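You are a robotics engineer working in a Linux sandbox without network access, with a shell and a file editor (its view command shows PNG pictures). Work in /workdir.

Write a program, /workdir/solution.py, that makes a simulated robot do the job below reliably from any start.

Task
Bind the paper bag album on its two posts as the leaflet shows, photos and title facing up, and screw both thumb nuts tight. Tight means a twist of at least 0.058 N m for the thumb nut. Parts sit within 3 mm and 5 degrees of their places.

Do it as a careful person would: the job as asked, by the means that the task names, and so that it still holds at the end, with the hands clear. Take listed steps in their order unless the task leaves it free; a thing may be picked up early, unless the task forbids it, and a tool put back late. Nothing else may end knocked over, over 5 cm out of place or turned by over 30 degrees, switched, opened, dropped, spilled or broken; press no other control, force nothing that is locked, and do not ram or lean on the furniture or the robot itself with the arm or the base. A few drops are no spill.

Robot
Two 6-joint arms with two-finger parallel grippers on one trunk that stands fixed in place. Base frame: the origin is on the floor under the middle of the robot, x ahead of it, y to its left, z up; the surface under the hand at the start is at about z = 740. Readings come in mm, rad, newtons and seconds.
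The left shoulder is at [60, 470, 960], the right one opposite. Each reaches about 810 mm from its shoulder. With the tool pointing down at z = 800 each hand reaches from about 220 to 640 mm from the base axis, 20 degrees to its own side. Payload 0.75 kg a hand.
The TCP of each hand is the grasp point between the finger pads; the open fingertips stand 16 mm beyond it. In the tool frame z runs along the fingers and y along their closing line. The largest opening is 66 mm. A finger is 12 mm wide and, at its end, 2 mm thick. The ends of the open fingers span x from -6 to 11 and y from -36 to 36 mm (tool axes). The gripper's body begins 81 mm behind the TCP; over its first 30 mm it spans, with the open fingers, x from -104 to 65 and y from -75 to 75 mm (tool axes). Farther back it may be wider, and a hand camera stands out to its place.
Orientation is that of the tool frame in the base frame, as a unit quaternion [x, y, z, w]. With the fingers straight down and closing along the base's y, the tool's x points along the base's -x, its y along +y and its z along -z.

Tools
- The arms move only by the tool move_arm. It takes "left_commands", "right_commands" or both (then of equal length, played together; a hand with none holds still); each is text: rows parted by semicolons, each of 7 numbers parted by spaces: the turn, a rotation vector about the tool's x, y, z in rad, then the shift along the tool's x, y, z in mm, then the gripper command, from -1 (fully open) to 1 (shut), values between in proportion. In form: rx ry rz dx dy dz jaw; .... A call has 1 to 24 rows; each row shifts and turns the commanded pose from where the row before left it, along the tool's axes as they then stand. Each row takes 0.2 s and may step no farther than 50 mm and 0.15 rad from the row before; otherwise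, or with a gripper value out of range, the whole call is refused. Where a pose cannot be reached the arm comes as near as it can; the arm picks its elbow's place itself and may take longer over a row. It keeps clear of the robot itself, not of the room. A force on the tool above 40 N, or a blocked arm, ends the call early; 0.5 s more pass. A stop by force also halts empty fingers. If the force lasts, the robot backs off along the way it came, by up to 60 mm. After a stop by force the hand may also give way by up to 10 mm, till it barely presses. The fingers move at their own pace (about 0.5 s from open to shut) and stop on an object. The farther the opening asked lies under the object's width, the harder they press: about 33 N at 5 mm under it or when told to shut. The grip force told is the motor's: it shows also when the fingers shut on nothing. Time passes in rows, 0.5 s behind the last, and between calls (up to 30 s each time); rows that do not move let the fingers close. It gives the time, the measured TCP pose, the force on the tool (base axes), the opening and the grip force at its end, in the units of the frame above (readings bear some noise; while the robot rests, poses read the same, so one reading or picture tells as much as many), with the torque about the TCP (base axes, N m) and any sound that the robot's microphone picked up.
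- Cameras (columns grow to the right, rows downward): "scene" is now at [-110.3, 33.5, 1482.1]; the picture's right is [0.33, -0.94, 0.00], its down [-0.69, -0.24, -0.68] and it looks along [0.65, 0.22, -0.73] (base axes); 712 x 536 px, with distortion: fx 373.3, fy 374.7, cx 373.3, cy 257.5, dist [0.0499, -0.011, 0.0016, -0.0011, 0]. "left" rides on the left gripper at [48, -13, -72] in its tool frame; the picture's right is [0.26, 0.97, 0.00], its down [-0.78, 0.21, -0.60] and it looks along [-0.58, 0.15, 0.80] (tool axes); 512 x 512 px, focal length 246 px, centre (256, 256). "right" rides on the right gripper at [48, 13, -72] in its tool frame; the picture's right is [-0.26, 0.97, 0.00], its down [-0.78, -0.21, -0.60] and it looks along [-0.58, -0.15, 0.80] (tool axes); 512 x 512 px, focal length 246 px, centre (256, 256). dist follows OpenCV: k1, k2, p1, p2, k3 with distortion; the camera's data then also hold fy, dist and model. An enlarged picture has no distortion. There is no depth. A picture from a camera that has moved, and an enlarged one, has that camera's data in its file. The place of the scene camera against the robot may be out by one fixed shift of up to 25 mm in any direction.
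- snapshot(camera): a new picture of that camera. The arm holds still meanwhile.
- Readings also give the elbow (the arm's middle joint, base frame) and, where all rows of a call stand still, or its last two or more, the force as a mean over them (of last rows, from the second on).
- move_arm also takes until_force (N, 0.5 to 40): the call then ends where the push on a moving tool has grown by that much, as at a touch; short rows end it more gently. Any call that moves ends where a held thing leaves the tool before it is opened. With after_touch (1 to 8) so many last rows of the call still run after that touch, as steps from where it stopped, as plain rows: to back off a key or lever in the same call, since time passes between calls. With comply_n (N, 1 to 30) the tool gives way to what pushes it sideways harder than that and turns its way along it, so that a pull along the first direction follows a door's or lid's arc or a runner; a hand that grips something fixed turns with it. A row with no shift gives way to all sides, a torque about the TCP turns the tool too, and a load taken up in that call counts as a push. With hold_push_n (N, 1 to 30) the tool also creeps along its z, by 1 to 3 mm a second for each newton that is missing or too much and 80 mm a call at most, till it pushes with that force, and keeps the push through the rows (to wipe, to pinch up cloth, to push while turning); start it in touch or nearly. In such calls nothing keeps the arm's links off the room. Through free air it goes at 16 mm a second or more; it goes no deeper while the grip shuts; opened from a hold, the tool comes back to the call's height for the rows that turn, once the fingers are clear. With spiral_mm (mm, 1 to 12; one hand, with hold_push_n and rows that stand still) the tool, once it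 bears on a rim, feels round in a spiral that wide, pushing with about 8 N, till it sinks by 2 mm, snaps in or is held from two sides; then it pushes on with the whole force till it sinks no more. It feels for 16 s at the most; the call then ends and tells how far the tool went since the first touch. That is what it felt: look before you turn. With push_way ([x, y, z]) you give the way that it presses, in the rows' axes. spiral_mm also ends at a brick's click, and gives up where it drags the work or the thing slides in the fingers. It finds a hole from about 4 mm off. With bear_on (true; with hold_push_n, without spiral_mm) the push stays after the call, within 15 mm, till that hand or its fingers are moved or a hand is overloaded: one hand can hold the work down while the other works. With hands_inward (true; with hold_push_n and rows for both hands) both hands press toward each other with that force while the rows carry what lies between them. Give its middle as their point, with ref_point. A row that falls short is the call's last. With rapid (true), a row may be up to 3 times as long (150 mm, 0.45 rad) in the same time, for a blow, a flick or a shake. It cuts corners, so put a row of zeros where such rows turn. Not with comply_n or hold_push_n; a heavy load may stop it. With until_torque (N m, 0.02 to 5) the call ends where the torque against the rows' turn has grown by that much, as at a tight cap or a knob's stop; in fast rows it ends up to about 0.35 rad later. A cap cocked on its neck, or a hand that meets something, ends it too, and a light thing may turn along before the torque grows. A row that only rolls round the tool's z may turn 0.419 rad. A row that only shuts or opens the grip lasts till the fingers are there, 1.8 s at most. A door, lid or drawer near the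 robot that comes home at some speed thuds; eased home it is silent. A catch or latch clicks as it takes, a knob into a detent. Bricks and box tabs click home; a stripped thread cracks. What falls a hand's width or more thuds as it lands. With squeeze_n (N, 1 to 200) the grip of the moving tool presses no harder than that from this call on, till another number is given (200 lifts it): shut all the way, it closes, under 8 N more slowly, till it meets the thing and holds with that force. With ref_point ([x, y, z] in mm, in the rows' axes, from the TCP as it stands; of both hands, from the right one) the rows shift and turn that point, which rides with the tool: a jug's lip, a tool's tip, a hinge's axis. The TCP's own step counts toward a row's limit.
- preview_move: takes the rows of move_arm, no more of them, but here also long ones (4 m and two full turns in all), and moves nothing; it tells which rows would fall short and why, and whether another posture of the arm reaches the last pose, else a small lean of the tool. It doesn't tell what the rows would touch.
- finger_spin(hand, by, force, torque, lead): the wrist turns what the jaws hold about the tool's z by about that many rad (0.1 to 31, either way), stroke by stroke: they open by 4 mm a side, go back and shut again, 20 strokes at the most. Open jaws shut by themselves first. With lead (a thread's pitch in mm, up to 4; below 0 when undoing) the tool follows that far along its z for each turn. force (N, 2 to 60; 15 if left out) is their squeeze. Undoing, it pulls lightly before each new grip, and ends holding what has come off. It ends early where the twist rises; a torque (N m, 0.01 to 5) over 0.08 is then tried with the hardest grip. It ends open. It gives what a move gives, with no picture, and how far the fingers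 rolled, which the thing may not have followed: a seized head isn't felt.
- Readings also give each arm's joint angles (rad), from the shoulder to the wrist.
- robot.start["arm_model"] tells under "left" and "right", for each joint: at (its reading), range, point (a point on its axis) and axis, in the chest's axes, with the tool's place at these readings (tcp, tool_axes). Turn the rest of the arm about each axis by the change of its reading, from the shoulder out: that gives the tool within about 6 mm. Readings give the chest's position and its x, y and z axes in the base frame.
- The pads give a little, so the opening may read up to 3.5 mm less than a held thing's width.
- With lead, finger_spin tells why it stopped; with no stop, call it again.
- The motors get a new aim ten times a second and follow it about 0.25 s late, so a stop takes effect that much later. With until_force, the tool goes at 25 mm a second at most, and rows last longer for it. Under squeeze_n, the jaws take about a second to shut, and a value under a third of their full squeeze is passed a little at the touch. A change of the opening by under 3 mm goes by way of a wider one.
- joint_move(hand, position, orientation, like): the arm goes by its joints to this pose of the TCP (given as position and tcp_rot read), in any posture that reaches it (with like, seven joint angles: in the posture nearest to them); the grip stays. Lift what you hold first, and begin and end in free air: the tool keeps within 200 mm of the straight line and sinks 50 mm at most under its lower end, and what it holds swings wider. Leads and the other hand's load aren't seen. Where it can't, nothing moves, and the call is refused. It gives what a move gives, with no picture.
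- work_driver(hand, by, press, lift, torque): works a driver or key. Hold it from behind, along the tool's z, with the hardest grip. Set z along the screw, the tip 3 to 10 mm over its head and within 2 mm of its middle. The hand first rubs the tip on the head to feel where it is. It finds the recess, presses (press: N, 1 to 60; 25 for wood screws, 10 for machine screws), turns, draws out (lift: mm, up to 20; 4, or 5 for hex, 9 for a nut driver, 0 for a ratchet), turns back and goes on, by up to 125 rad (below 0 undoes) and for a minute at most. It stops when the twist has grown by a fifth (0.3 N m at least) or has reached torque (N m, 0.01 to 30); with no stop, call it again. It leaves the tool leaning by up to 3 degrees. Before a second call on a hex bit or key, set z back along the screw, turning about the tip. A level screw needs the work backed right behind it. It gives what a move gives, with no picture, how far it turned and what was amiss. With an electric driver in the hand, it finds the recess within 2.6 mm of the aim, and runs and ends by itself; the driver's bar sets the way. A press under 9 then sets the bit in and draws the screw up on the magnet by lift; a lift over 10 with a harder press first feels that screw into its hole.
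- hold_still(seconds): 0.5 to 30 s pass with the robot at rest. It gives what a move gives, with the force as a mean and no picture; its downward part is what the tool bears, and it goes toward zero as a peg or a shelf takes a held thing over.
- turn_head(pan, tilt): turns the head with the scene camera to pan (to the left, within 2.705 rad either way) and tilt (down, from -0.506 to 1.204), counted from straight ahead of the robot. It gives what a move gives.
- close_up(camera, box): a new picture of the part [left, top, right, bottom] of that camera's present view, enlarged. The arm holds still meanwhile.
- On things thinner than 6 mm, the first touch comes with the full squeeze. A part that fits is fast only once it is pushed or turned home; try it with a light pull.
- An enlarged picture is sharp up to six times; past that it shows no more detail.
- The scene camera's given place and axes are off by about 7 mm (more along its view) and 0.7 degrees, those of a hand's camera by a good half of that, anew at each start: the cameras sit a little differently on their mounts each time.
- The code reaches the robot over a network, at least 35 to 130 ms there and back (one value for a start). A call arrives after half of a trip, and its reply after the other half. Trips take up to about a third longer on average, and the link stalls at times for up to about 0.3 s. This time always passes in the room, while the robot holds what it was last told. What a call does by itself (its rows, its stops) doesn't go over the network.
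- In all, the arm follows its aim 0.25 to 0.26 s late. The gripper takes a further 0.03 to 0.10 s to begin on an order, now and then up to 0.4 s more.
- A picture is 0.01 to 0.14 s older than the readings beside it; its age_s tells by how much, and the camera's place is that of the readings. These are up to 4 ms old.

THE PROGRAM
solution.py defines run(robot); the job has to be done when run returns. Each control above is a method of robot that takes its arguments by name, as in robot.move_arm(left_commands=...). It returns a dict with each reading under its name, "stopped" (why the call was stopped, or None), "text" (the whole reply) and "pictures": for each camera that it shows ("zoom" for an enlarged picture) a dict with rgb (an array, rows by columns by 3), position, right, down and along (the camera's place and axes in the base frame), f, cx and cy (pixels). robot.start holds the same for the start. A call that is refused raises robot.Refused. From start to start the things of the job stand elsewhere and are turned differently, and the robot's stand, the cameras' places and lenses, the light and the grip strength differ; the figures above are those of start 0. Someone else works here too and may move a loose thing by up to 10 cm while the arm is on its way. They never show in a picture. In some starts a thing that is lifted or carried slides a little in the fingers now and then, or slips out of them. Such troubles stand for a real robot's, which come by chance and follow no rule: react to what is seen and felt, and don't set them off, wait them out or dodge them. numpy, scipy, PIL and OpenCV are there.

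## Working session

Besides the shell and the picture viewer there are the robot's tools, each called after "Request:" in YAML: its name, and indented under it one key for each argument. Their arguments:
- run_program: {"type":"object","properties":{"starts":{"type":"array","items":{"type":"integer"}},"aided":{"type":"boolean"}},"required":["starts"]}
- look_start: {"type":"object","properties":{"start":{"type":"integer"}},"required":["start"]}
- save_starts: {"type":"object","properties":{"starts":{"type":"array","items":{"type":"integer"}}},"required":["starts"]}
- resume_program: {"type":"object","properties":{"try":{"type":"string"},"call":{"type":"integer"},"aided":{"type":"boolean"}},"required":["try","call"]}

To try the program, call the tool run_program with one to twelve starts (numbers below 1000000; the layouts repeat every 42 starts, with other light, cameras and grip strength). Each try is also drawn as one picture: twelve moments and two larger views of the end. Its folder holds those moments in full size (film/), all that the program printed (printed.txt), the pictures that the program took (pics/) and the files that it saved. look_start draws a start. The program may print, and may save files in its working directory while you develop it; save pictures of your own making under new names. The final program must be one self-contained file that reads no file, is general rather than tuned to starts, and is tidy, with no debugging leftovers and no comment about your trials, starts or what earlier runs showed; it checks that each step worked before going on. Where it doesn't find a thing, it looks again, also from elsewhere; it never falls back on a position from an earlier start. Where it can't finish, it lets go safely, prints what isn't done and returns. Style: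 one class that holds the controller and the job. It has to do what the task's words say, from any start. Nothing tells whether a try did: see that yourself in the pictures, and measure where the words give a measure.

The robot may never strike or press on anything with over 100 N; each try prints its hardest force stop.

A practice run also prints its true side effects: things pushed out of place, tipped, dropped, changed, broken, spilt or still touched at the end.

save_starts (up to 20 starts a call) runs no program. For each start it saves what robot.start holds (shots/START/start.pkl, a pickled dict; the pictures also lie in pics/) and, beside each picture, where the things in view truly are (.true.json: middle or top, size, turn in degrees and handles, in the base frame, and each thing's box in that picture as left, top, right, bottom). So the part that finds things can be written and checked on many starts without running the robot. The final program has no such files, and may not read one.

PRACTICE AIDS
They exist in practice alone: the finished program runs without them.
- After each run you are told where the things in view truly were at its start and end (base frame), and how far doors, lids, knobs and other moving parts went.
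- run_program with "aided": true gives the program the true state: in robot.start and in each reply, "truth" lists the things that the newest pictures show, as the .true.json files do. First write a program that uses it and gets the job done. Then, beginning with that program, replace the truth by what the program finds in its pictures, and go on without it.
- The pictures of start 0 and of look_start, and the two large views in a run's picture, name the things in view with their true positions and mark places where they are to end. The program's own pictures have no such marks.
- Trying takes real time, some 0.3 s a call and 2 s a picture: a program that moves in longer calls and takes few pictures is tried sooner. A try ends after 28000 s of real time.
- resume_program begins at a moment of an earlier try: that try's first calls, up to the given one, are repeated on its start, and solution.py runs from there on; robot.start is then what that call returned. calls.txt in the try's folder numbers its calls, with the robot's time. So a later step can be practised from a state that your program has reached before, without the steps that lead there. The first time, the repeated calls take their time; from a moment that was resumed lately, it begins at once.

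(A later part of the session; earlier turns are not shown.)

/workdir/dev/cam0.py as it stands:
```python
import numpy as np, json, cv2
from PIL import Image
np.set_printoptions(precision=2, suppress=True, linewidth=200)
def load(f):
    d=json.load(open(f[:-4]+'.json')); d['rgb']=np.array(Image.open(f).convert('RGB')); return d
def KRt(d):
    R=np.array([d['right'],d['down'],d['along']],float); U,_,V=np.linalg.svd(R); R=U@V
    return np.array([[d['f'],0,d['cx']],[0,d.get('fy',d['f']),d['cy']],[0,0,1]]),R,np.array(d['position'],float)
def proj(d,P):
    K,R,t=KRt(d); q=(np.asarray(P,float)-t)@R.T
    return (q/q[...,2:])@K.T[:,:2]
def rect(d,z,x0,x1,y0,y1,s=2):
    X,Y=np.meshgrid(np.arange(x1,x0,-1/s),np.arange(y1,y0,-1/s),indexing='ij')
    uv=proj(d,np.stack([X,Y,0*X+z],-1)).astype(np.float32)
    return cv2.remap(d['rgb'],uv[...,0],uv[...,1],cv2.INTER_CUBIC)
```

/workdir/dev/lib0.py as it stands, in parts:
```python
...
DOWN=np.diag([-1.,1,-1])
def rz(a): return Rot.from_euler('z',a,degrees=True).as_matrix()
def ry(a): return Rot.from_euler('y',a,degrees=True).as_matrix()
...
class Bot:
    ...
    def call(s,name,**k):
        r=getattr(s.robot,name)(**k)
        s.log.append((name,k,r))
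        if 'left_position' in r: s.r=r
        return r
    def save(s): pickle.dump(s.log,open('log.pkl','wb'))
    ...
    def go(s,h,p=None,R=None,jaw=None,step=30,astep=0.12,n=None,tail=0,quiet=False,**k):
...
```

View /tmp/m.png

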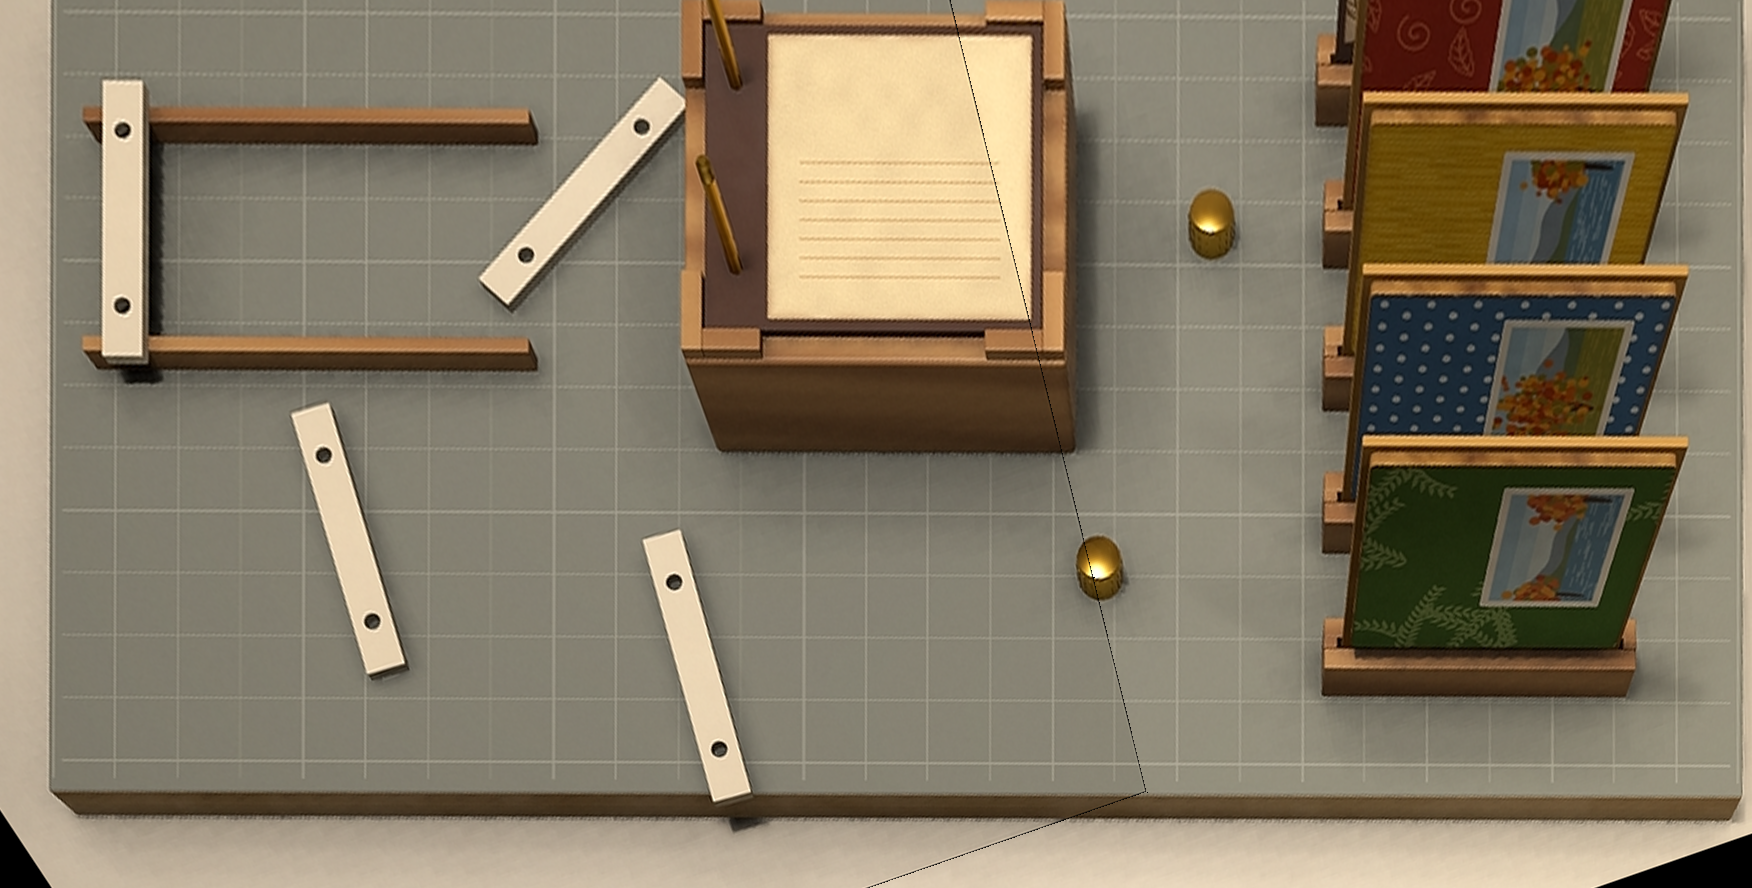

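View /tmp/m2.png

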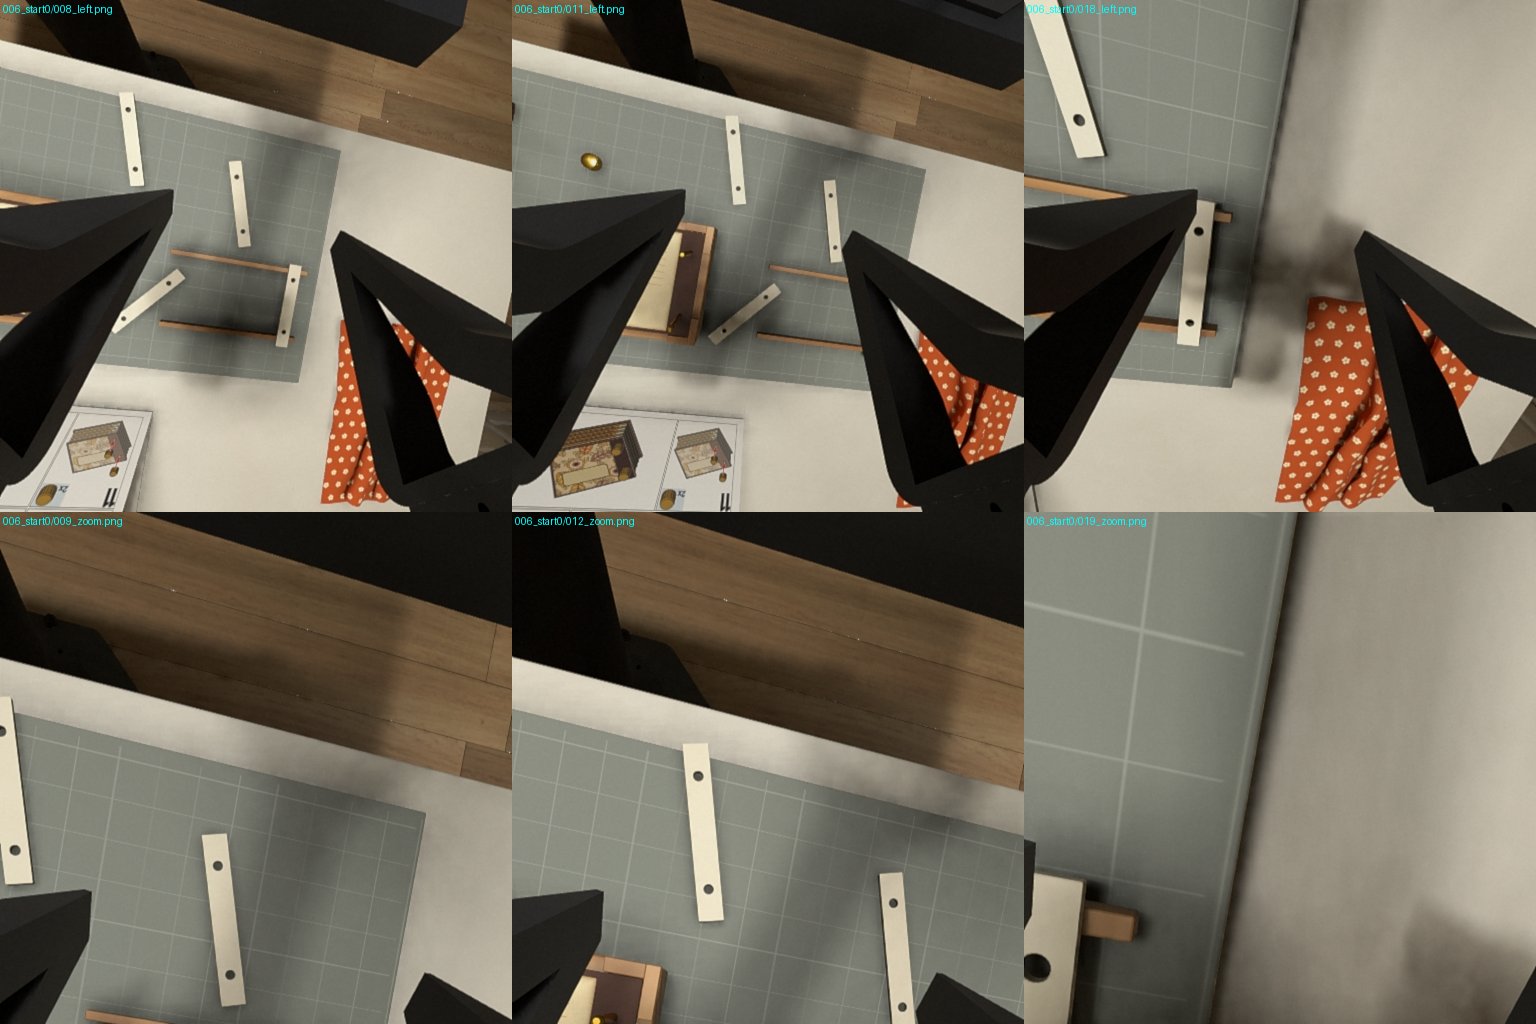

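```bash
cd /workdir; cat > dev/loc.py <<'E'
import numpy as np, cv2
from scipy.spatial.transform import Rotation as Rot
PITCH=25.4; G0=np.array([0.0,12.7]); TOP=758.
def rotv(v): return cv2.Rodrigues(np.asarray(v,float))[0]
def vrot(R): return Rot.from_matrix(R).as_rotvec()
def cam_of(d,B=(0,0,0)):
    R=np.array([d['right'],d['down'],d['along']],float).T; U,_,V=np.linalg.svd(R); R=U@V
    return dict(R=R,p=np.array(d['position'],float)-B,f=d['f'],c=np.array([d['cx'],d['cy']]),rgb=d['rgb'])
def project(c,P):
    q=(np.asarray(P,float)-c['p'])@c['R']
    return q[...,:2]/np.maximum(q[...,2:],1e-3)*c['f']+c['c']-0.5
def rays(c,uv):
    q=(np.asarray(uv,float)+0.5-c['c'])/c['f']
    return np.concatenate([q,np.ones_like(q[...,:1])],-1)@c['R'].T
def hit(c,uv,z):
    d=rays(c,uv); return c['p']+d*((z-c['p'][2])/np.minimum(d[...,2:],-1e-6))
def ridges(rgb,sig):
    f=rgb.astype(np.float32)
    g=cv2.GaussianBlur(np.log(f.mean(-1)+12),(0,0),sig)
    gx=cv2.Sobel(g,-1,1,0,ksize=3,scale=1/8); gy=cv2.Sobel(g,-1,0,1,ksize=3,scale=1/8)
    xx=cv2.Sobel(g,-1,2,0,ksize=3,scale=1/4); yy=cv2.Sobel(g,-1,0,2,ksize=3,scale=1/4); xy=cv2.Sobel(g,-1,1,1,ksize=3,scale=1/4)
    lam=(xx+yy)/2-np.hypot((xx-yy)/2,xy)
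    a,b=cv2.GaussianBlur(yy-xx,(0,0),2.5*sig),cv2.GaussianBlur(-2*xy,(0,0),2.5*sig)
    ang=0.5*np.arctan2(-2*xy,yy-xx)
    nx,ny=np.cos(ang),np.sin(ang)
    t=-(gx*nx+gy*ny)/np.minimum(lam,-1e-9)
    s=-lam*sig*sig
    sm=cv2.GaussianBlur(f,(0,0),2*sig)
    hi,lo=sm.max(-1),sm.min(-1)
    ok=(s>0.004)&(s<0.12)&(np.abs(t)<0.55)&(hi>28)&(hi-lo<0.3*hi)&(sm[...,1]>0.955*sm[...,0])
    k=int(2*round(2.5*sig)+1)
    ker=np.ones((k,k),np.uint8)
    ok&=(cv2.dilate(g,ker)-cv2.erode(g,ker))<0.3
    m=int(3*sig)+1; ok[:m]=ok[-m:]=False; ok[:,:m]=ok[:,-m:]=False
    v,u=np.nonzero(ok)
    uv=np.stack([u+t[v,u]*nx[v,u],v+t[v,u]*ny[v,u]],-1)
    an=ang[v,u]
    # direction from neighbouring ridge points
    M=np.zeros(g.shape,np.float32); M[v,u]=s[v,u]
    A=cv2.GaussianBlur(M*np.cos(2*ang),(0,0),3*sig)[v,u]; Bq=cv2.GaussianBlur(M*np.sin(2*ang),(0,0),3*sig)[v,u]
    W=cv2.GaussianBlur(M,(0,0),3*sig)[v,u]
    an2=0.5*np.arctan2(Bq,A)
    good=(np.hypot(A,Bq)>0.8*W)&(np.cos(2*(an-an2))>0.85)&(W*3*sig*2.5>0.45*s[v,u])
    return uv[good],np.stack([-np.sin(an2),np.cos(an2)],-1)[good],s[v,u][good]
def locate(c,sig=1.1,verbose=False,tilt=True):
    c=dict(c)
    uv,tg,s=ridges(c['rgb'],sig)
    P=hit(c,uv,TOP)
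    dist=np.linalg.norm(P-c['p'],axis=1)
    keep=(np.abs(P[:,0])<215)&(np.abs(P[:,1])<395)&(dist<4.*(c['p'][2]-TOP))
    uv,tg,s=uv[keep],tg[keep],s[keep]
    if len(uv)<100: return None
    def family():
        D=hit(c,uv+tg,TOP)-hit(c,uv,TOP); D/=np.linalg.norm(D,axis=1)[:,None]
        return (np.abs(D[:,0])>np.abs(D[:,1])).astype(int),np.minimum(np.abs(D[:,0]),np.abs(D[:,1]))
    for sc in ((0.15,0.08,0.05,0.03,0.03,0.03) if tilt else ()):
        fam,off=family()
        r=rays(c,uv); n=np.cross(r,rays(c,uv+tg)); n/=np.linalg.norm(n,axis=1)[:,None]
        e=np.eye(3)[1-fam]
        sn=np.linalg.norm(np.cross(r/np.linalg.norm(r,axis=1)[:,None],e),axis=1)
        res=(n*e).sum(1)/sn; J=np.cross(n,e)/sn[:,None]
        w=1/(1+(res/sc)**2)**2
        c['R']=rotv(-np.linalg.solve((J.T*w)@J+0.3*np.eye(3),(J.T*w)@res))@c['R']
    fam,off=family()
    k=off<0.15; uv,fam,s=uv[k],fam[k],s[k]
    if min((fam==0).sum(),(fam==1).sum())<30: return None
    idx=np.arange(len(uv))
    P=hit(c,uv,TOP)
    h=c['p'][2]-TOP
    mid=np.median(P,0); 
    rad=np.linalg.norm(P-mid,axis=1)
    wt=np.exp(-(rad/np.percentile(rad,60))**2)
    X=P[idx,fam]-c['p'][fam]
    scales=np.linspace(1-14/h-0.02,1+14/h+0.02,61)
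    Z=np.exp(2j*np.pi*scales[:,None]*X/PITCH)*wt
    Zs=np.stack([Z[:,fam==0].sum(1),Z[:,fam==1].sum(1)],-1)
    b=np.abs(Zs).sum(1).argmax()
    p=c['p'].copy(); p[2]=TOP+h*scales[b]
    want=G0-np.angle(Zs[b])*PITCH/2/np.pi
    p[:2]+=(want-p[:2]+PITCH/2)%PITCH-PITCH/2
    c['p']=p
    for it,sc in enumerate((3,3,2,1.5,1,0.7,0.5,0.4,0.3,0.3)):
        P=hit(c,uv,TOP); d=P-c['p']
        res=(P[idx,fam]-G0[fam]+PITCH/2)%PITCH-PITCH/2
        a=np.eye(3)[fam]; a[:,2]=-d[idx,fam]/d[:,2]
        J=np.hstack([a,np.cross(d,a)])
        mmpx=np.linalg.norm(a,axis=1)*(d@c['R'][:,2])/c['f']*sig
        scale=np.maximum(sc,0.4*mmpx)
        w=1/(1+(res/scale)**2)**2/np.maximum(mmpx,0.3)**2
        if it<3: w=w*wt**(1/(1+it*it))
        H=(J.T*w)@J
        x=-np.linalg.solve(H+np.diag([1e-3]*3+[10]*3),(J.T*w)@res)
        c['p']=c['p']+x[:3]; c['R']=rotv(x[3:])@c['R']
    inl=np.abs(res)<np.maximum(0.6,0.8*mmpx)
    c['n']=inl.sum(); c['frac']=inl.mean(); c['rms']=np.sqrt(np.mean((res/mmpx*sig)[inl]**2)); c['uv']=uv; c['inl']=inl; c['H']=H; c['P']=P; c['fam']=fam; c['res']=res;c['s']=s
    return c
E
cat > /tmp/a.py <<'E'
import sys,glob; sys.path.insert(0,'dev')
from cam0 import load, Image
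from loc import *
import time
np.set_printoptions(precision=2, suppress=True, linewidth=200)
ims=[]
fs=sorted(glob.glob('runs/005_start0/pics/0*_left.png'))+sorted(glob.glob('runs/006_start0/pics/0*_zoom.png'))+['runs/006_start0/pics/008_left.png','runs/006_start0/pics/018_left.png']
for f in fs:
    c0=cam_of(load(f),(465,180,0)); t=time.time()
    c=locate(c0, tilt=c0['p'][2]<1300)
    if c is None: print(f,'fail'); continue
    print(f,c['n'],round(c['frac'],2),round(c['rms'],2),c['p']-c0['p'],np.degrees(vrot(c['R']@c0['R'].T)),round(time.time()-t,2))
    im=c['rgb'].copy()
    for q,i in zip(c['uv'],c['inl']): im[int(round(q[1])),int(round(q[0]))]=(0,255,0) if i else (255,0,0)
    ims.append(cv2.resize(im,(512,512)))
while len(ims)<24: ims.append(ims[0]*0)
Image.fromarray(np.vstack([np.hstack(ims[i:i+4]) for i in (4,8,12)])).save('/tmp/m.png')
E
python3 /tmp/a.py
```

```text
runs/005_start0/pics/000_left.png 1291 0.72 0.29 [-4.41 -2.87 -2.9 ] [-0.16 -1.67 -2.5 ] 0.22
runs/005_start0/pics/074_left.png 2590 0.89 0.24 [-3.75  0.11 -4.05] [ 0.74 -1.84 -2.95] 0.12
runs/005_start0/pics/076_left.png 2535 0.86 0.26 [-28.52  -0.21  -4.04] [ 0.76 -1.71 -2.95] 0.16
runs/005_start0/pics/078_left.png 2622 0.83 0.27 [-28.18  -0.27  -3.98] [ 0.78 -1.63 -2.95] 0.13
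runs/005_start0/pics/081_left.png 2643 0.81 0.27 [-28.39  -0.28  -4.01] [ 0.77 -1.68 -2.95] 0.19
runs/005_start0/pics/083_left.png 2493 0.92 0.24 [-29.22  -0.14  -4.14] [ 0.76 -1.86 -2.93] 0.12
runs/005_start0/pics/085_left.png 2183 0.94 0.26 [-4.39 -1.42 -4.1 ] [ 0.51 -1.8  -2.91] 0.12
runs/005_start0/pics/087_left.png 1755 0.9 0.26 [-5.14 -1.71 -4.1 ] [ 0.55 -1.94 -2.94] 0.12
runs/005_start0/pics/090_left.png 3020 0.92 0.24 [-4.12 -1.69 -3.72] [ 0.19 -1.85 -2.95] 0.14
runs/005_start0/pics/092_left.png 2088 0.88 0.24 [-1.72 22.77 -2.44] [ 0.42 -2.09 -2.89] 0.13
runs/006_start0/pics/004_zoom.png 5465 0.98 0.23 [-10.61  13.46 -17.19] [-0.17 -0.12  0.1 ] 0.17
runs/006_start0/pics/005_zoom.png 4050 0.95 0.28 [ -9.78  13.3  -15.37] [-0.17 -0.01  0.1 ] 0.18
runs/006_start0/pics/006_zoom.png 2581 0.96 0.21 [ -9.92  11.52 -17.36] [-0.06 -0.09  0.17] 0.13
runs/006_start0/pics/009_zoom.png 2843 0.92 0.24 [-6.86 -1.37 -5.06] [ 0.19 -1.58 -2.12] 0.1
runs/006_start0/pics/012_zoom.png 3207 0.94 0.24 [-8.28 -1.5  -5.07] [-0.25 -1.84 -1.86] 0.11
runs/006_start0/pics/016_zoom.png 3097 0.93 0.23 [-8.69 -1.67 -4.88] [-0.33 -1.97 -1.83] 0.1
runs/006_start0/pics/019_zoom.png 1544 0.88 0.69 [ -0.91 -27.32  -2.78] [10.17  0.3  -3.11] 0.09
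runs/006_start0/pics/008_left.png 1410 0.93 0.26 [-6.63 -1.49 -4.63] [ 0.25 -1.57 -2.11] 0.09
runs/006_start0/pics/018_left.png 1438 0.89 0.24 [-4.76  0.01 -3.87] [ 1.2  -1.23 -3.07] 0.09
```

View /tmp/m.png

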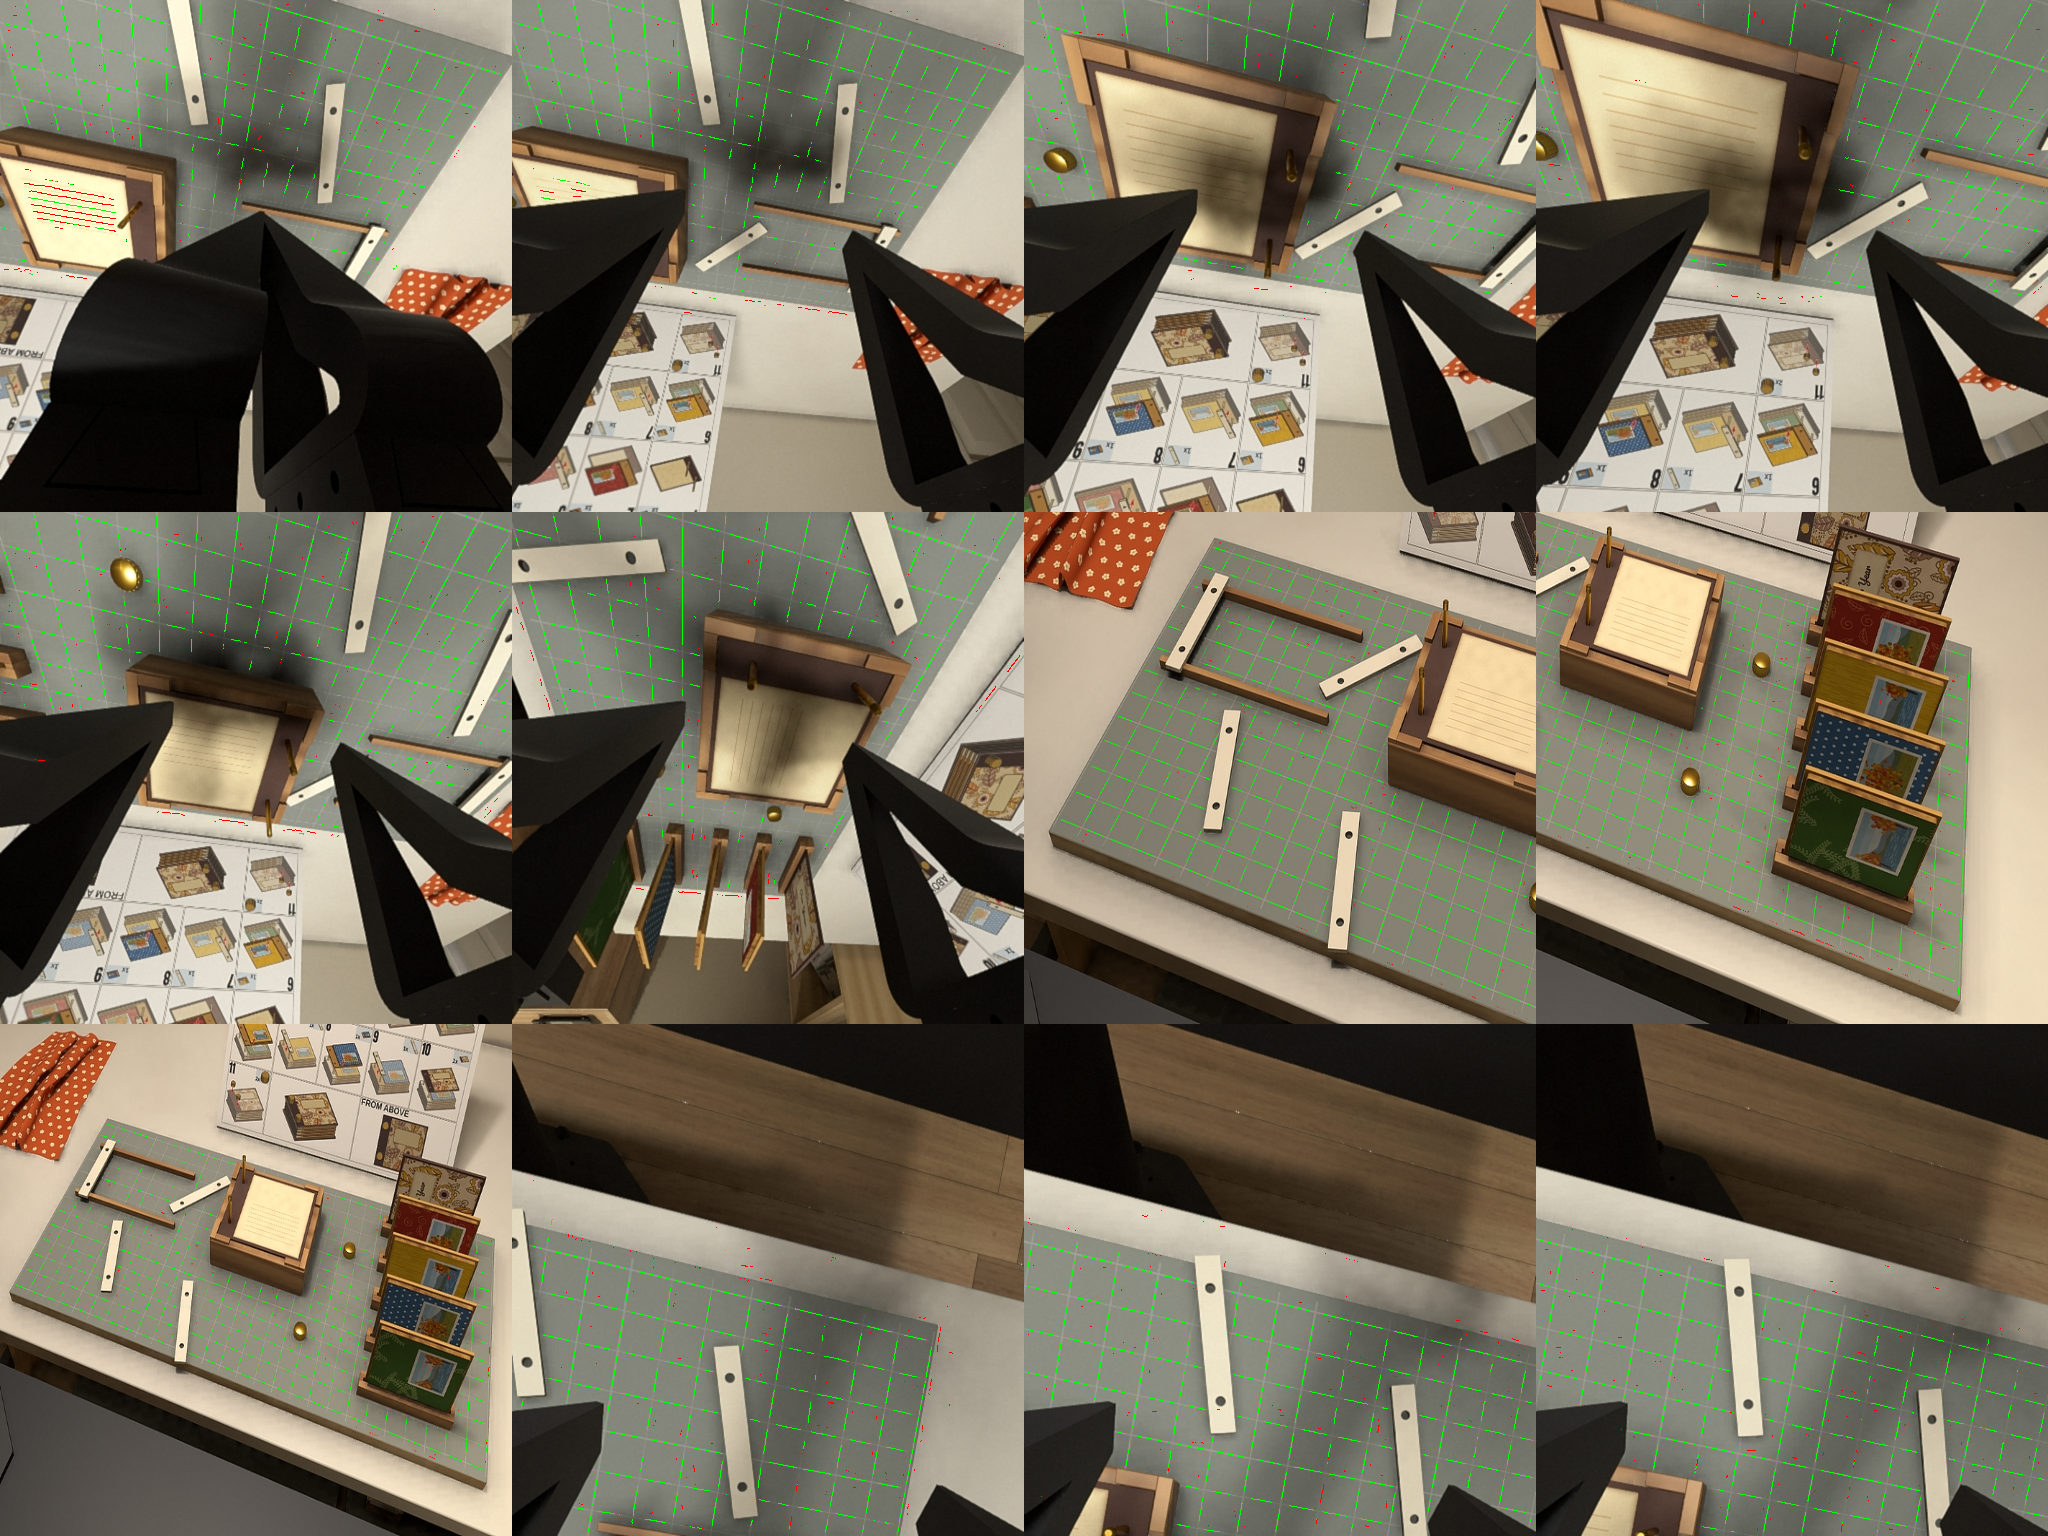

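```bash
cd /workdir; cat > dev/kin.py <<'E'
import numpy as np, cv2
from scipy.spatial.transform import Rotation as Rot
def rotv(v): return cv2.Rodrigues(np.asarray(v,float))[0]
def vrot(R): return Rot.from_matrix(R).as_rotvec()
class Kin:
    def __init__(s,start,h):
        m=start['arm_model'][h]; k=[0,1,3,4,5,6]
        s.at=np.array(m['at'])[k]; s.rng=np.array(m['range'])[k]
        s.pt=np.array(m['point'])[k]+start['chest position']; s.ax=np.array(m['axis'])[k]; s.ax/=np.linalg.norm(s.ax,axis=1)[:,None]
        s.p=np.array(m['tcp'])+start['chest position']; s.R=Rot.from_matrix(np.array(m['tool_axes']).T).as_matrix()
    def fk(s,q,full=False):
        R=np.eye(3); t=np.zeros(3); pts=[];axs=[]
        for a,c,d in zip(s.ax,s.pt,q-s.at):
            pts.append(R@c+t); axs.append(R@a)
            Q=rotv(a*d); t=t+R@(c-Q@c); R=R@Q
        p,R=R@s.p+t,R@s.R
        if not full: return p,R
        pts,axs=np.array(pts),np.array(axs)
        return p,R,np.vstack([np.cross(axs,p-pts).T,axs.T]),pts
    def ik(s,p,R,q,its=40):
        q=np.array(q,float); W=np.array([1,1,1,200,200,200.])
        for _ in range(its):
            p0,R0,J,_=s.fk(q,True)
            e=np.r_[p-p0,vrot(R@R0.T)]*W
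            if np.linalg.norm(e)<0.01: break
            J=J*W[:,None]
            d=np.linalg.solve(J.T@J+25*np.eye(6),J.T@e)
            q+=d*min(1,0.4/np.abs(d).max())
        return q,np.linalg.norm(e)
    def margin(s,q): return np.minimum(q-s.rng[:,0],s.rng[:,1]-q).min()
E
cat >> dev/lib0.py <<'E'
from kin import Kin
def jq(b,h): return np.array(b.r[h+'_joint angles'])[[0,1,3,4,5,6]]
def reach(b,h,p,R):
    k=Kin(b.robot.start if 'arm_model' in b.robot.start else pickle.load(open('/workdir/shots/0/start.pkl','rb')),h)
    q=jq(b,h); p0,R0=b.cmd[h]; rv=Rot.from_matrix(R0.T@R).as_rotvec()
    for t in np.linspace(0,1,8)[1:]:
        q,e=k.ik(p0+(np.array(p)-p0)*t,R0@Rot.from_rotvec(rv*t).as_matrix(),q)
        if e>0.5 or k.margin(q)<0.03: return False
    return True
E
cat > solution.py <<'E'
import sys; sys.path.insert(0,'/workdir/dev')
from lib0 import *
def run(robot):
    b=Bot(robot)
    B=np.array([t for t in robot.start['truth'] if 'board' in t['name']][0]['centre']); B[2]=0
    b.go('left',[300,600,1100],DOWN)
    b.go('right',[300,-500,1100],DOWN)
    b.call('snapshot',camera='scene')
    rng=np.random.default_rng(int(abs(robot.start['left_position'][0])*10))
    for h in ('left','right'):
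        n=0
        while n<14:
            y=rng.uniform(-100,330) if h=='left' else rng.uniform(-300,80)
            p=B+[rng.uniform(-140,120),y,rng.uniform(890,960) if y>-60 else rng.uniform(930,980)]
            R=rz(rng.uniform(-120,120))@ry(rng.uniform(-10,25))@DOWN
            if not reach(b,h,p,R): continue
            if min(p[1],b.cmd[h][0][1])-B[1]<-60 and min(p[2],b.cmd[h][0][2])<930: continue
            n+=1
            b.go(h,p,R,tail=2); b.call('snapshot',camera=h)
            if n%4==0: b.call('close_up',camera=h,box=[100,0,400,300])
        b.go(h,b.cmd[h][0]+[0,0,60],DOWN)
        b.go(h,[300,600 if h=='left' else -500,1100],DOWN)
    b.save()
E
```

```text
(no output)
```

Request:
run_program:
  starts: [8,13,19]
  aided: true

```text
start 8: the program ran to its end; ended at 122 s after 71 calls; force stops 0; side effects: none; picture: runs/007_start8/film.png
truly, at the start (base frame, mm): paper bag page middle [521.0, -155.0, 819.0], turned -180.0 degrees; spacer strip middle [373.0, 37.0, 760.0], turned -138.0 degrees; paper bag page middle [347.0, -155.0, 819.0], turned -180.0 degrees; spacer strip middle [430.0, 252.0, 760.0], turned -175.0 degrees; paper bag page middle [463.0, -155.0, 819.0], turned -180.0 degrees; spacer strip middle [325.0, 191.0, 760.0], turned -28.0 degrees; paper bag page middle [405.0, -155.0, 819.0], turned -180.0 degrees; spacer strip middle [580.0, 225.0, 760.0], turned 161.0 degrees; floral front cover middle [582.0, -155.0, 822.0], turned -18.0 degrees; thumb nut middle [466.0, -9.0, 765.0], turned 21.0 degrees; thumb nut middle [616.0, 403.0, 765.0], turned 107.0 degrees; post-bound back cover middle [505.0, 80.0, 826.0], turned -90.0 degrees; binding project board middle [465.0, 80.0, 774.0], turned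 -90.0 degrees
truly, at the end (base frame, mm): paper bag page middle [521.0, -155.0, 819.0], turned -180.0 degrees; spacer strip middle [373.0, 37.0, 760.0], turned -138.0 degrees; paper bag page middle [347.0, -155.0, 819.0], turned -180.0 degrees; spacer strip middle [430.0, 252.0, 760.0], turned -175.0 degrees; paper bag page middle [463.0, -155.0, 819.0], turned -180.0 degrees; spacer strip middle [325.0, 191.0, 760.0], turned -28.0 degrees; paper bag page middle [405.0, -155.0, 819.0], turned -180.0 degrees; spacer strip middle [580.0, 225.0, 760.0], turned 161.0 degrees; floral front cover middle [582.0, -155.0, 822.0], turned -18.0 degrees; thumb nut middle [466.0, -9.0, 765.0], turned 21.0 degrees; thumb nut middle [616.0, 403.0, 765.0], turned 107.0 degrees
.83 921.82] err [-2.02  2.77  2.78] [-0.57  0.1   0.04] F [-5.2, 3.9, -0.4] w 66.0 0.0 
33 left t 61.1 cmd [574.97 291.55 910.53] err [-1.47 -0.55 -0.13] [-0.97  0.29  0.36] F [-11.5, 3.8, -1.1] w 66.0 0.0 
35 left t 63.0 cmd [469.99 255.24 900.61] err [ -1.19   1.36 -10.91] [-0.19  1.48  0.8 ] F [8.2, -3.8, -0.6] w 66.0 0.0 
37 left t 65.3 cmd [469.99 255.24 960.61] err [-0.29  2.36 -6.31] [-0.69  1.15  0.34] F [-3.6, 1.5, -2.7] w 66.0 0.1 
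38 left t 68.8 cmd [ 300.  600. 1100.] err [ -0.1   1.1 -11.9] [-2.06  1.15  0.57] F [0.7, 0.0, -4.1] w 66.0 0.1 
39 right t 73.1 cmd [ 532.8  -141.29  946.55] err [1.1  1.29 4.75] [0.43 0.08 0.02] F [-4.9, -3.5, -0.6] w 66.0 0.1 
41 right t 74.9 cmd [ 478.65 -154.68  978.8 ] err [  1.65  -0.42 -14.5 ] [-0.97  1.53 -0.47] F [13.6, 10.8, 2.6] w 66.0 0.0 
43 right t 78.4 cmd [ 345.26 -194.77  934.45] err [ 1.44  0.77 -7.15] [-0.75  0.85  0.08] F [7.5, 6.6, 0.4] w 66.0 0.0 
45 right t 81.2 cmd [ 450.43 -214.71  957.81] err [-1.93 -0.09  3.39] [ 0.63 -0.12  0.07] F [-8.9, -4.4, -2.0] w 66.0 0.1 
48 right t 83.0 cmd [ 485.02 -185.53  970.85] err [-1.52 -0.57  3.35] [ 0.36 -0.05  0.29] F [-10.4, -5.7, -2.6] w 66.0 0.1 
50 right t 85.2 cmd [ 494.42 -219.72  965.39] err [0.48 1.22 3.51] [ 0.77 -0.52 -0.31] F [0.5, 1.1, 1.0] w 66.0 0.1 
52 right t 90.8 cmd [ 453.98 -204.51  930.3 ] err [  0.22  -0.89 -12.3 ] [-0.78  1.28 -0.44] F [8.3, 7.8, -1.4] w 66.0 0.0 
54 right t 95.1 cmd [ 463.13 -146.66  958.15] err [ -0.33   0.36 -13.55] [-0.73  1.35  0.43] F [9.6, 8.5, 1.1] w 66.0 0.0 
57 right t 99.6 cmd [ 339.34 -142.78  948.29] err [ 1.26 -0.62 -8.49] [-1.1   0.95 -0.7 ] F [6.7, 7.4, 0.6] w 66.0 0.0 
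59 right t 103.0 cmd [ 414.1  -188.42  951.79] err [-3.   -1.48 -6.59] [-0.55  1.02  0.06] F [-0.6, -0.5, -1.8] w 66.0 0.1 
61 right t 104.8 cmd [ 414.88 -214.    962.65] err [-1.78 -1.3   2.45] [ 0.54 -0.21  0.28] F [-6.6, -4.3, -3.0] w 66.0 0.0 
63 right t 106.8 cmd [ 396.53 -198.61  934.33] err [-1.13 -2.29  3.17] [ 0.55 -0.14 -0.45] F [-8.0, -7.4, -1.5] w 66.0 0.1 
66 right t 109.2 cmd [389.91 -31.49 936.43] err [ 0.29 -1.91  4.47] [-0.03 -0.13 -0.42] F [-3.9, -4.8, 0.6] w 66.0 0.0 
68 right t 114.7 cmd [438.05 -80.63 946.93] err [-0.55 -0.27  3.47] [-0.06 -0.25  0.3 ] F [-3.0, -2.3, 0.2] w 66.0 0.1 
70 right t 118.0 cmd [ 438.05  -80.63 1006.93] err [ 0.55 -1.77  3.07] [ 0.11  0.11 -0.46] F [-10.4, -12.4, -5.3] w 66.0 0.1 
71 right t 122.0 cmd [ 300. -500. 1100.] err [ 3.3 -1.4 -4.3] [0.92 0.23 0.11] F [5.4, 0.1, 2.6] w 66.0 0.0

start 13: the program ran to its end; ended at 124 s after 71 calls; force stops 0; side effects: none; picture: runs/007_start13/film.png
truly, at the start (base frame, mm): paper bag page middle [521.0, -205.0, 819.0], turned -180.0 degrees; spacer strip middle [328.0, 257.0, 760.0], turned 23.0 degrees; paper bag page middle [347.0, -205.0, 819.0], turned -180.0 degrees; spacer strip middle [493.0, 157.0, 760.0], turned -71.0 degrees; paper bag page middle [463.0, -205.0, 819.0], turned -180.0 degrees; spacer strip middle [371.0, -13.0, 760.0], turned -6.0 degrees; paper bag page middle [405.0, -205.0, 819.0], turned -180.0 degrees; spacer strip middle [358.0, 138.0, 760.0], turned 52.0 degrees; floral front cover middle [582.0, -205.0, 822.0], turned -17.0 degrees; thumb nut middle [570.0, 150.0, 765.0], turned -97.0 degrees; thumb nut middle [487.0, 307.0, 765.0], turned -37.0 degrees; post-bound back cover middle [505.0, 30.0, 826.0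], turned -90.0 degrees; binding project board middle [465.0, 30.0, 774.0], turned -90.0 degrees
truly, at the end (base frame, mm): paper bag page middle [521.0, -205.0, 819.0], turned -180.0 degrees; spacer strip middle [328.0, 257.0, 760.0], turned 23.0 degrees; paper bag page middle [347.0, -205.0, 819.0], turned -180.0 degrees; spacer strip middle [493.0, 157.0, 760.0], turned -71.0 degrees; paper bag page middle [463.0, -205.0, 819.0], turned -180.0 degrees; spacer strip middle [371.0, -13.0, 760.0], turned -6.0 degrees; paper bag page middle [405.0, -205.0, 819.0], turned -180.0 degrees; spacer strip middle [358.0, 138.0, 760.0], turned 52.0 degrees; floral front cover middle [582.0, -205.0, 822.0], turned -17.0 degrees; thumb nut middle [570.0, 150.0, 765.0], turned -97.0 degrees; thumb nut middle [487.0, 307.0, 765.0], turned -37.0 degrees
0.25 -2.47  3.94] [-0.39  0.1   0.01] F [-11.2, 5.5, -1.3] w 65.9 0.1 
31 left t 53.5 cmd [372.38 100.   924.58] err [  0.42   0.3  -11.28] [1.13 1.19 0.2 ] F [7.3, -8.0, -0.3] w 65.9 0.1 
34 left t 59.9 cmd [460.47 297.81 942.94] err [ -0.37  -0.01 -11.14] [ 0.36  1.45 -0.5 ] F [3.7, -1.3, -2.8] w 65.9 0.0 
36 left t 63.5 cmd [ 460.47  297.81 1002.94] err [  0.43   0.79 -13.94] [0.34 1.95 0.46] F [-0.5, 0.3, -5.0] w 65.9 0.0 
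37 left t 66.5 cmd [ 300.  600. 1100.] err [ 3.   0.1 -8.3] [-1.72  1.26  0.  ] F [0.4, 0.7, -4.7] w 65.9 0.0 
38 right t 69.6 cmd [ 373.72 -226.81  951.54] err [-2.62 -0.89  1.06] [ 0.02  0.05 -0.02] F [-6.1, -5.5, -1.7] w 65.9 0.1 
40 right t 74.8 cmd [ 334.03 -216.14  941.88] err [ 2.07  0.84 -6.88] [-0.78  0.72  0.  ] F [6.5, 6.0, 0.6] w 65.9 0.0 
43 right t 81.1 cmd [ 547.05 -209.49  975.88] err [-1.55 -0.01  0.72] [ 0.32  0.06 -0.03] F [-13.9, -6.5, -5.5] w 65.9 0.1 
45 right t 82.7 cmd [ 497.41 -151.34  943.84] err [  0.39  -0.76 -16.84] [-1.05  1.76 -0.52] F [14.9, 9.7, 2.1] w 65.9 0.0 
48 right t 85.6 cmd [ 439.26 -238.92  941.33] err [ -0.36   1.12 -12.83] [-0.6   1.28  0.37] F [10.6, 4.9, 1.0] w 65.9 0.0 
50 right t 89.0 cmd [ 487.72 -112.68  979.6 ] err [ 0.18 -1.52 -0.1 ] [-0.08 -0.04 -0.32] F [-12.5, -10.1, -5.3] w 65.9 0.1 
52 right t 92.4 cmd [348.57 -29.85 951.72] err [  1.23  -0.95 -15.52] [-1.71  0.79  0.05] F [8.4, 11.4, 2.2] w 65.9 0.0 
54 right t 96.7 cmd [ 573.23 -165.5   934.33] err [-0.23  1.    0.77] [-0.12  0.21  0.32] F [-15.3, -7.3, -4.1] w 65.9 0.1 
57 right t 101.1 cmd [337.23 -68.17 977.04] err [  1.97  -0.63 -13.94] [-1.5   0.98 -0.28] F [1.7, 2.1, -1.7] w 65.9 0.0 
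59 right t 105.4 cmd [343.89 -52.87 945.25] err [ 0.21 -2.33  0.75] [0.01 0.03 0.19] F [-5.2, -8.1, -2.2] w 65.9 0.1 
61 right t 109.2 cmd [ 331.56 -123.74  950.51] err [  1.34   1.34 -10.51] [-1.51  0.87  0.15] F [6.3, 8.0, 1.5] w 65.9 0.1 
63 right t 111.6 cmd [ 467.05 -254.04  942.26] err [-1.55  1.24  0.34] [-0.28  0.28  0.7 ] F [-8.0, -3.8, -2.0] w 65.9 0.0 
66 right t 115.7 cmd [ 341.19 -205.84  940.62] err [ 1.91 -0.26 -8.72] [-0.91  0.88 -0.11] F [6.7, 6.8, 0.3] w 65.9 0.0 
68 right t 119.1 cmd [433.52 -60.71 955.17] err [ 1.68 -0.59  0.33] [-0.36  0.09  0.28] F [-11.8, -11.2, -4.0] w 65.9 0.1 
70 right t 120.3 cmd [ 433.52  -60.71 1015.17] err [  0.08  -0.79 -28.77] [-0.34  3.55 -6.08] F [1.5, 0.1, -0.7] w 65.9 0.0 
71 right t 124.2 cmd [ 300. -500. 1100.] err [-35.2  14.  -18.6] [ 0.92  3.21 -5.73] F [5.5, -0.3, 2.5] w 65.9 0.1

start 19: the program ran to its end; ended at 114 s after 72 calls; force stops 0; side effects: none; picture: runs/007_start19/film.png
truly, at the start (base frame, mm): paper bag page middle [521.0, -255.0, 819.0], turned -180.0 degrees; spacer strip middle [618.0, 83.0, 760.0], turned 172.0 degrees; paper bag page middle [347.0, -255.0, 819.0], turned -180.0 degrees; spacer strip middle [520.0, 192.0, 770.0], turned -90.0 degrees; paper bag page middle [463.0, -255.0, 819.0], turned -180.0 degrees; spacer strip middle [339.0, 94.0, 760.0], turned -35.0 degrees; paper bag page middle [405.0, -255.0, 819.0], turned -180.0 degrees; spacer strip middle [416.0, 269.0, 760.0], turned 137.0 degrees; floral front cover middle [582.0, -255.0, 822.0], turned -17.0 degrees; thumb nut middle [462.0, 131.0, 765.0], turned -100.0 degrees; thumb nut middle [531.0, 244.0, 765.0], turned -126.0 degrees; post-bound back cover middle [505.0, -20.0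, 826.0], turned -90.0 degrees; binding project board middle [465.0, -20.0, 774.0], turned -90.0 degrees
truly, at the end (base frame, mm): paper bag page middle [521.0, -255.0, 819.0], turned -180.0 degrees; spacer strip middle [618.0, 83.0, 760.0], turned 172.0 degrees; paper bag page middle [347.0, -255.0, 819.0], turned -180.0 degrees; spacer strip middle [520.0, 192.0, 770.0], turned -90.0 degrees; paper bag page middle [463.0, -255.0, 819.0], turned -180.0 degrees; spacer strip middle [339.0, 94.0, 760.0], turned -35.0 degrees; paper bag page middle [405.0, -255.0, 819.0], turned -180.0 degrees; spacer strip middle [416.0, 269.0, 760.0], turned 137.0 degrees; floral front cover middle [582.0, -255.0, 822.0], turned -17.0 degrees; thumb nut middle [462.0, 131.0, 765.0], turned -100.0 degrees; thumb nut middle [531.0, 244.0, 765.0], turned -126.0 degrees
rr [-1.52  0.71  2.92] [-0.45 -0.22  0.21] F [-6.7, 8.4, -1.5] w 66.1 0.1 
33 left t 54.3 cmd [502.12 132.33 898.02] err [-4.82  0.27  5.08] [-0.62  0.3  -0.12] F [-10.5, 6.1, -1.2] w 66.1 0.0 
35 left t 56.4 cmd [457.32 246.37 957.66] err [-2.92 -1.17 -7.06] [-0.29  1.47  0.04] F [7.9, -3.3, 0.8] w 66.1 0.0 
37 left t 60.3 cmd [ 457.32  246.37 1017.66] err [-1.52  1.63 -1.16] [-0.92  0.34  0.69] F [-4.6, 3.1, -1.8] w 66.1 0.1 
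38 left t 63.7 cmd [ 300.  600. 1100.] err [-1.1  1.  -8.3] [-1.95  0.8   0.34] F [-1.0, -0.5, -4.5] w 66.1 0.0 
39 right t 67.4 cmd [ 332.31 -154.56  931.58] err [ 2.09 -0.34  2.32] [-0.28 -0.71 -0.41] F [-5.3, -6.6, -1.1] w 66.1 0.0 
41 right t 71.1 cmd [ 457.63 -120.62  940.09] err [0.87 1.02 1.61] [-0.07 -0.4   0.23] F [-8.8, -7.5, -2.7] w 66.1 0.0 
43 right t 76.6 cmd [ 395.06 -299.28  934.23] err [ 2.14  1.58 -7.53] [-0.85  0.8  -0.09] F [6.1, 4.1, -1.4] w 66.1 0.0 
45 right t 80.5 cmd [ 367.91 -120.5   940.46] err [ 2.19 -0.3  -0.26] [-0.32 -0.92  0.03] F [-7.3, -7.7, -1.9] w 66.1 0.1 
48 right t 83.2 cmd [ 411.66 -236.72  962.82] err [ 2.14  1.42 -9.32] [-1.07  1.05  0.29] F [5.8, 5.1, 0.4] w 66.1 0.0 
50 right t 85.5 cmd [ 355.03 -236.54  978.31] err [-0.13  1.24  4.59] [-0.06 -0.81  0.34] F [-4.9, -2.6, -1.2] w 66.1 0.1 
52 right t 87.6 cmd [ 454.65 -143.56  969.47] err [2.15 0.26 1.63] [ 0.03 -0.31 -0.05] F [-8.0, -7.6, -2.8] w 66.1 0.0 
54 right t 89.7 cmd [ 461.65 -276.26  975.98] err [  1.45  -0.84 -11.78] [-0.81  1.07  0.36] F [9.0, 4.0, 0.2] w 66.1 0.0 
57 right t 92.6 cmd [ 466.01 -175.17  962.8 ] err [ 0.89 -1.33  3.9 ] [ 0.17 -0.31 -0.38] F [-7.0, -6.3, -1.4] w 66.1 0.1 
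59 right t 94.7 cmd [ 537.59 -292.53  977.18] err [-0.79  0.43  2.32] [ 0.2  -0.5  -0.31] F [-10.1, -2.4, -1.3] w 66.1 0.0 
61 right t 97.0 cmd [ 449.47 -304.59  933.98] err [  0.83  -0.81 -11.78] [-0.31  1.45  0.05] F [8.6, 4.7, -0.8] w 66.1 0.0 
64 right t 104.0 cmd [ 506.6  -154.03  979.49] err [ 2.6  -0.87  3.11] [ 0.12 -0.43 -0.5 ] F [-11.1, -9.8, -4.0] w 66.1 0.1 
67 right t 109.0 cmd [ 442.02 -278.72  932.83] err [  0.18  -0.48 -11.13] [-0.7   1.13  0.3 ] F [8.7, 3.9, -0.1] w 66.1 0.1 
69 right t 110.7 cmd [ 382.2  -281.43  940.54] err [ 1.9  -0.97 -8.74] [-0.71  0.8  -0.16] F [6.7, 3.7, -0.2] w 66.1 0.0 
71 right t 111.9 cmd [ 382.2  -281.43 1000.54] err [  0.7   -0.77 -12.84] [-1.03  0.92 -0.34] F [-0.4, 1.4, -5.0] w 66.1 0.1 
72 right t 114.3 cmd [ 300. -500. 1100.] err [ 0.8  2.1 -7.8] [ 0.46  0.8  -0.34] F [1.3, 0.4, -3.0] w 66.1 0.0
```

```bash
cd /workdir; ls -l --time-style=full-iso runs/*/log.pkl runs/*/solution.py
```

```text
-rw-r--r-- 1 agent agent      780 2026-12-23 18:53:58.458227168 +0000 runs/004_start0/solution.py
-rw-r--r-- 1 agent agent  9949900 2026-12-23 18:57:06.940055594 +0000 runs/005_start0/log.pkl
-rw-r--r-- 1 agent agent      902 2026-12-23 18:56:12.933743634 +0000 runs/005_start0/solution.py
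-rw-r--r-- 1 agent agent 12525900 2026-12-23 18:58:37.612051522 +0000 runs/006_start0/log.pkl
-rw-r--r-- 1 agent agent      834 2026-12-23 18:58:18.834339396 +0000 runs/006_start0/solution.py
-rw-r--r-- 1 agent agent 30876726 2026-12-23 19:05:06.084034076 +0000 runs/007_start13/log.pkl
-rw-r--r-- 1 agent agent     1086 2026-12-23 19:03:20.445712809 +0000 runs/007_start13/solution.py
-rw-r--r-- 1 agent agent 30875239 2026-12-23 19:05:05.544034100 +0000 runs/007_start19/log.pkl
-rw-r--r-- 1 agent agent     1086 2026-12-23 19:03:20.970852877 +0000 runs/007_start19/solution.py
-rw-r--r-- 1 agent agent 30876299 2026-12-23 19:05:01.632034276 +0000 runs/007_start8/log.pkl
-rw-r--r-- 1 agent agent     1086 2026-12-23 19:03:19.403837884 +0000 runs/007_start8/solution.py
```

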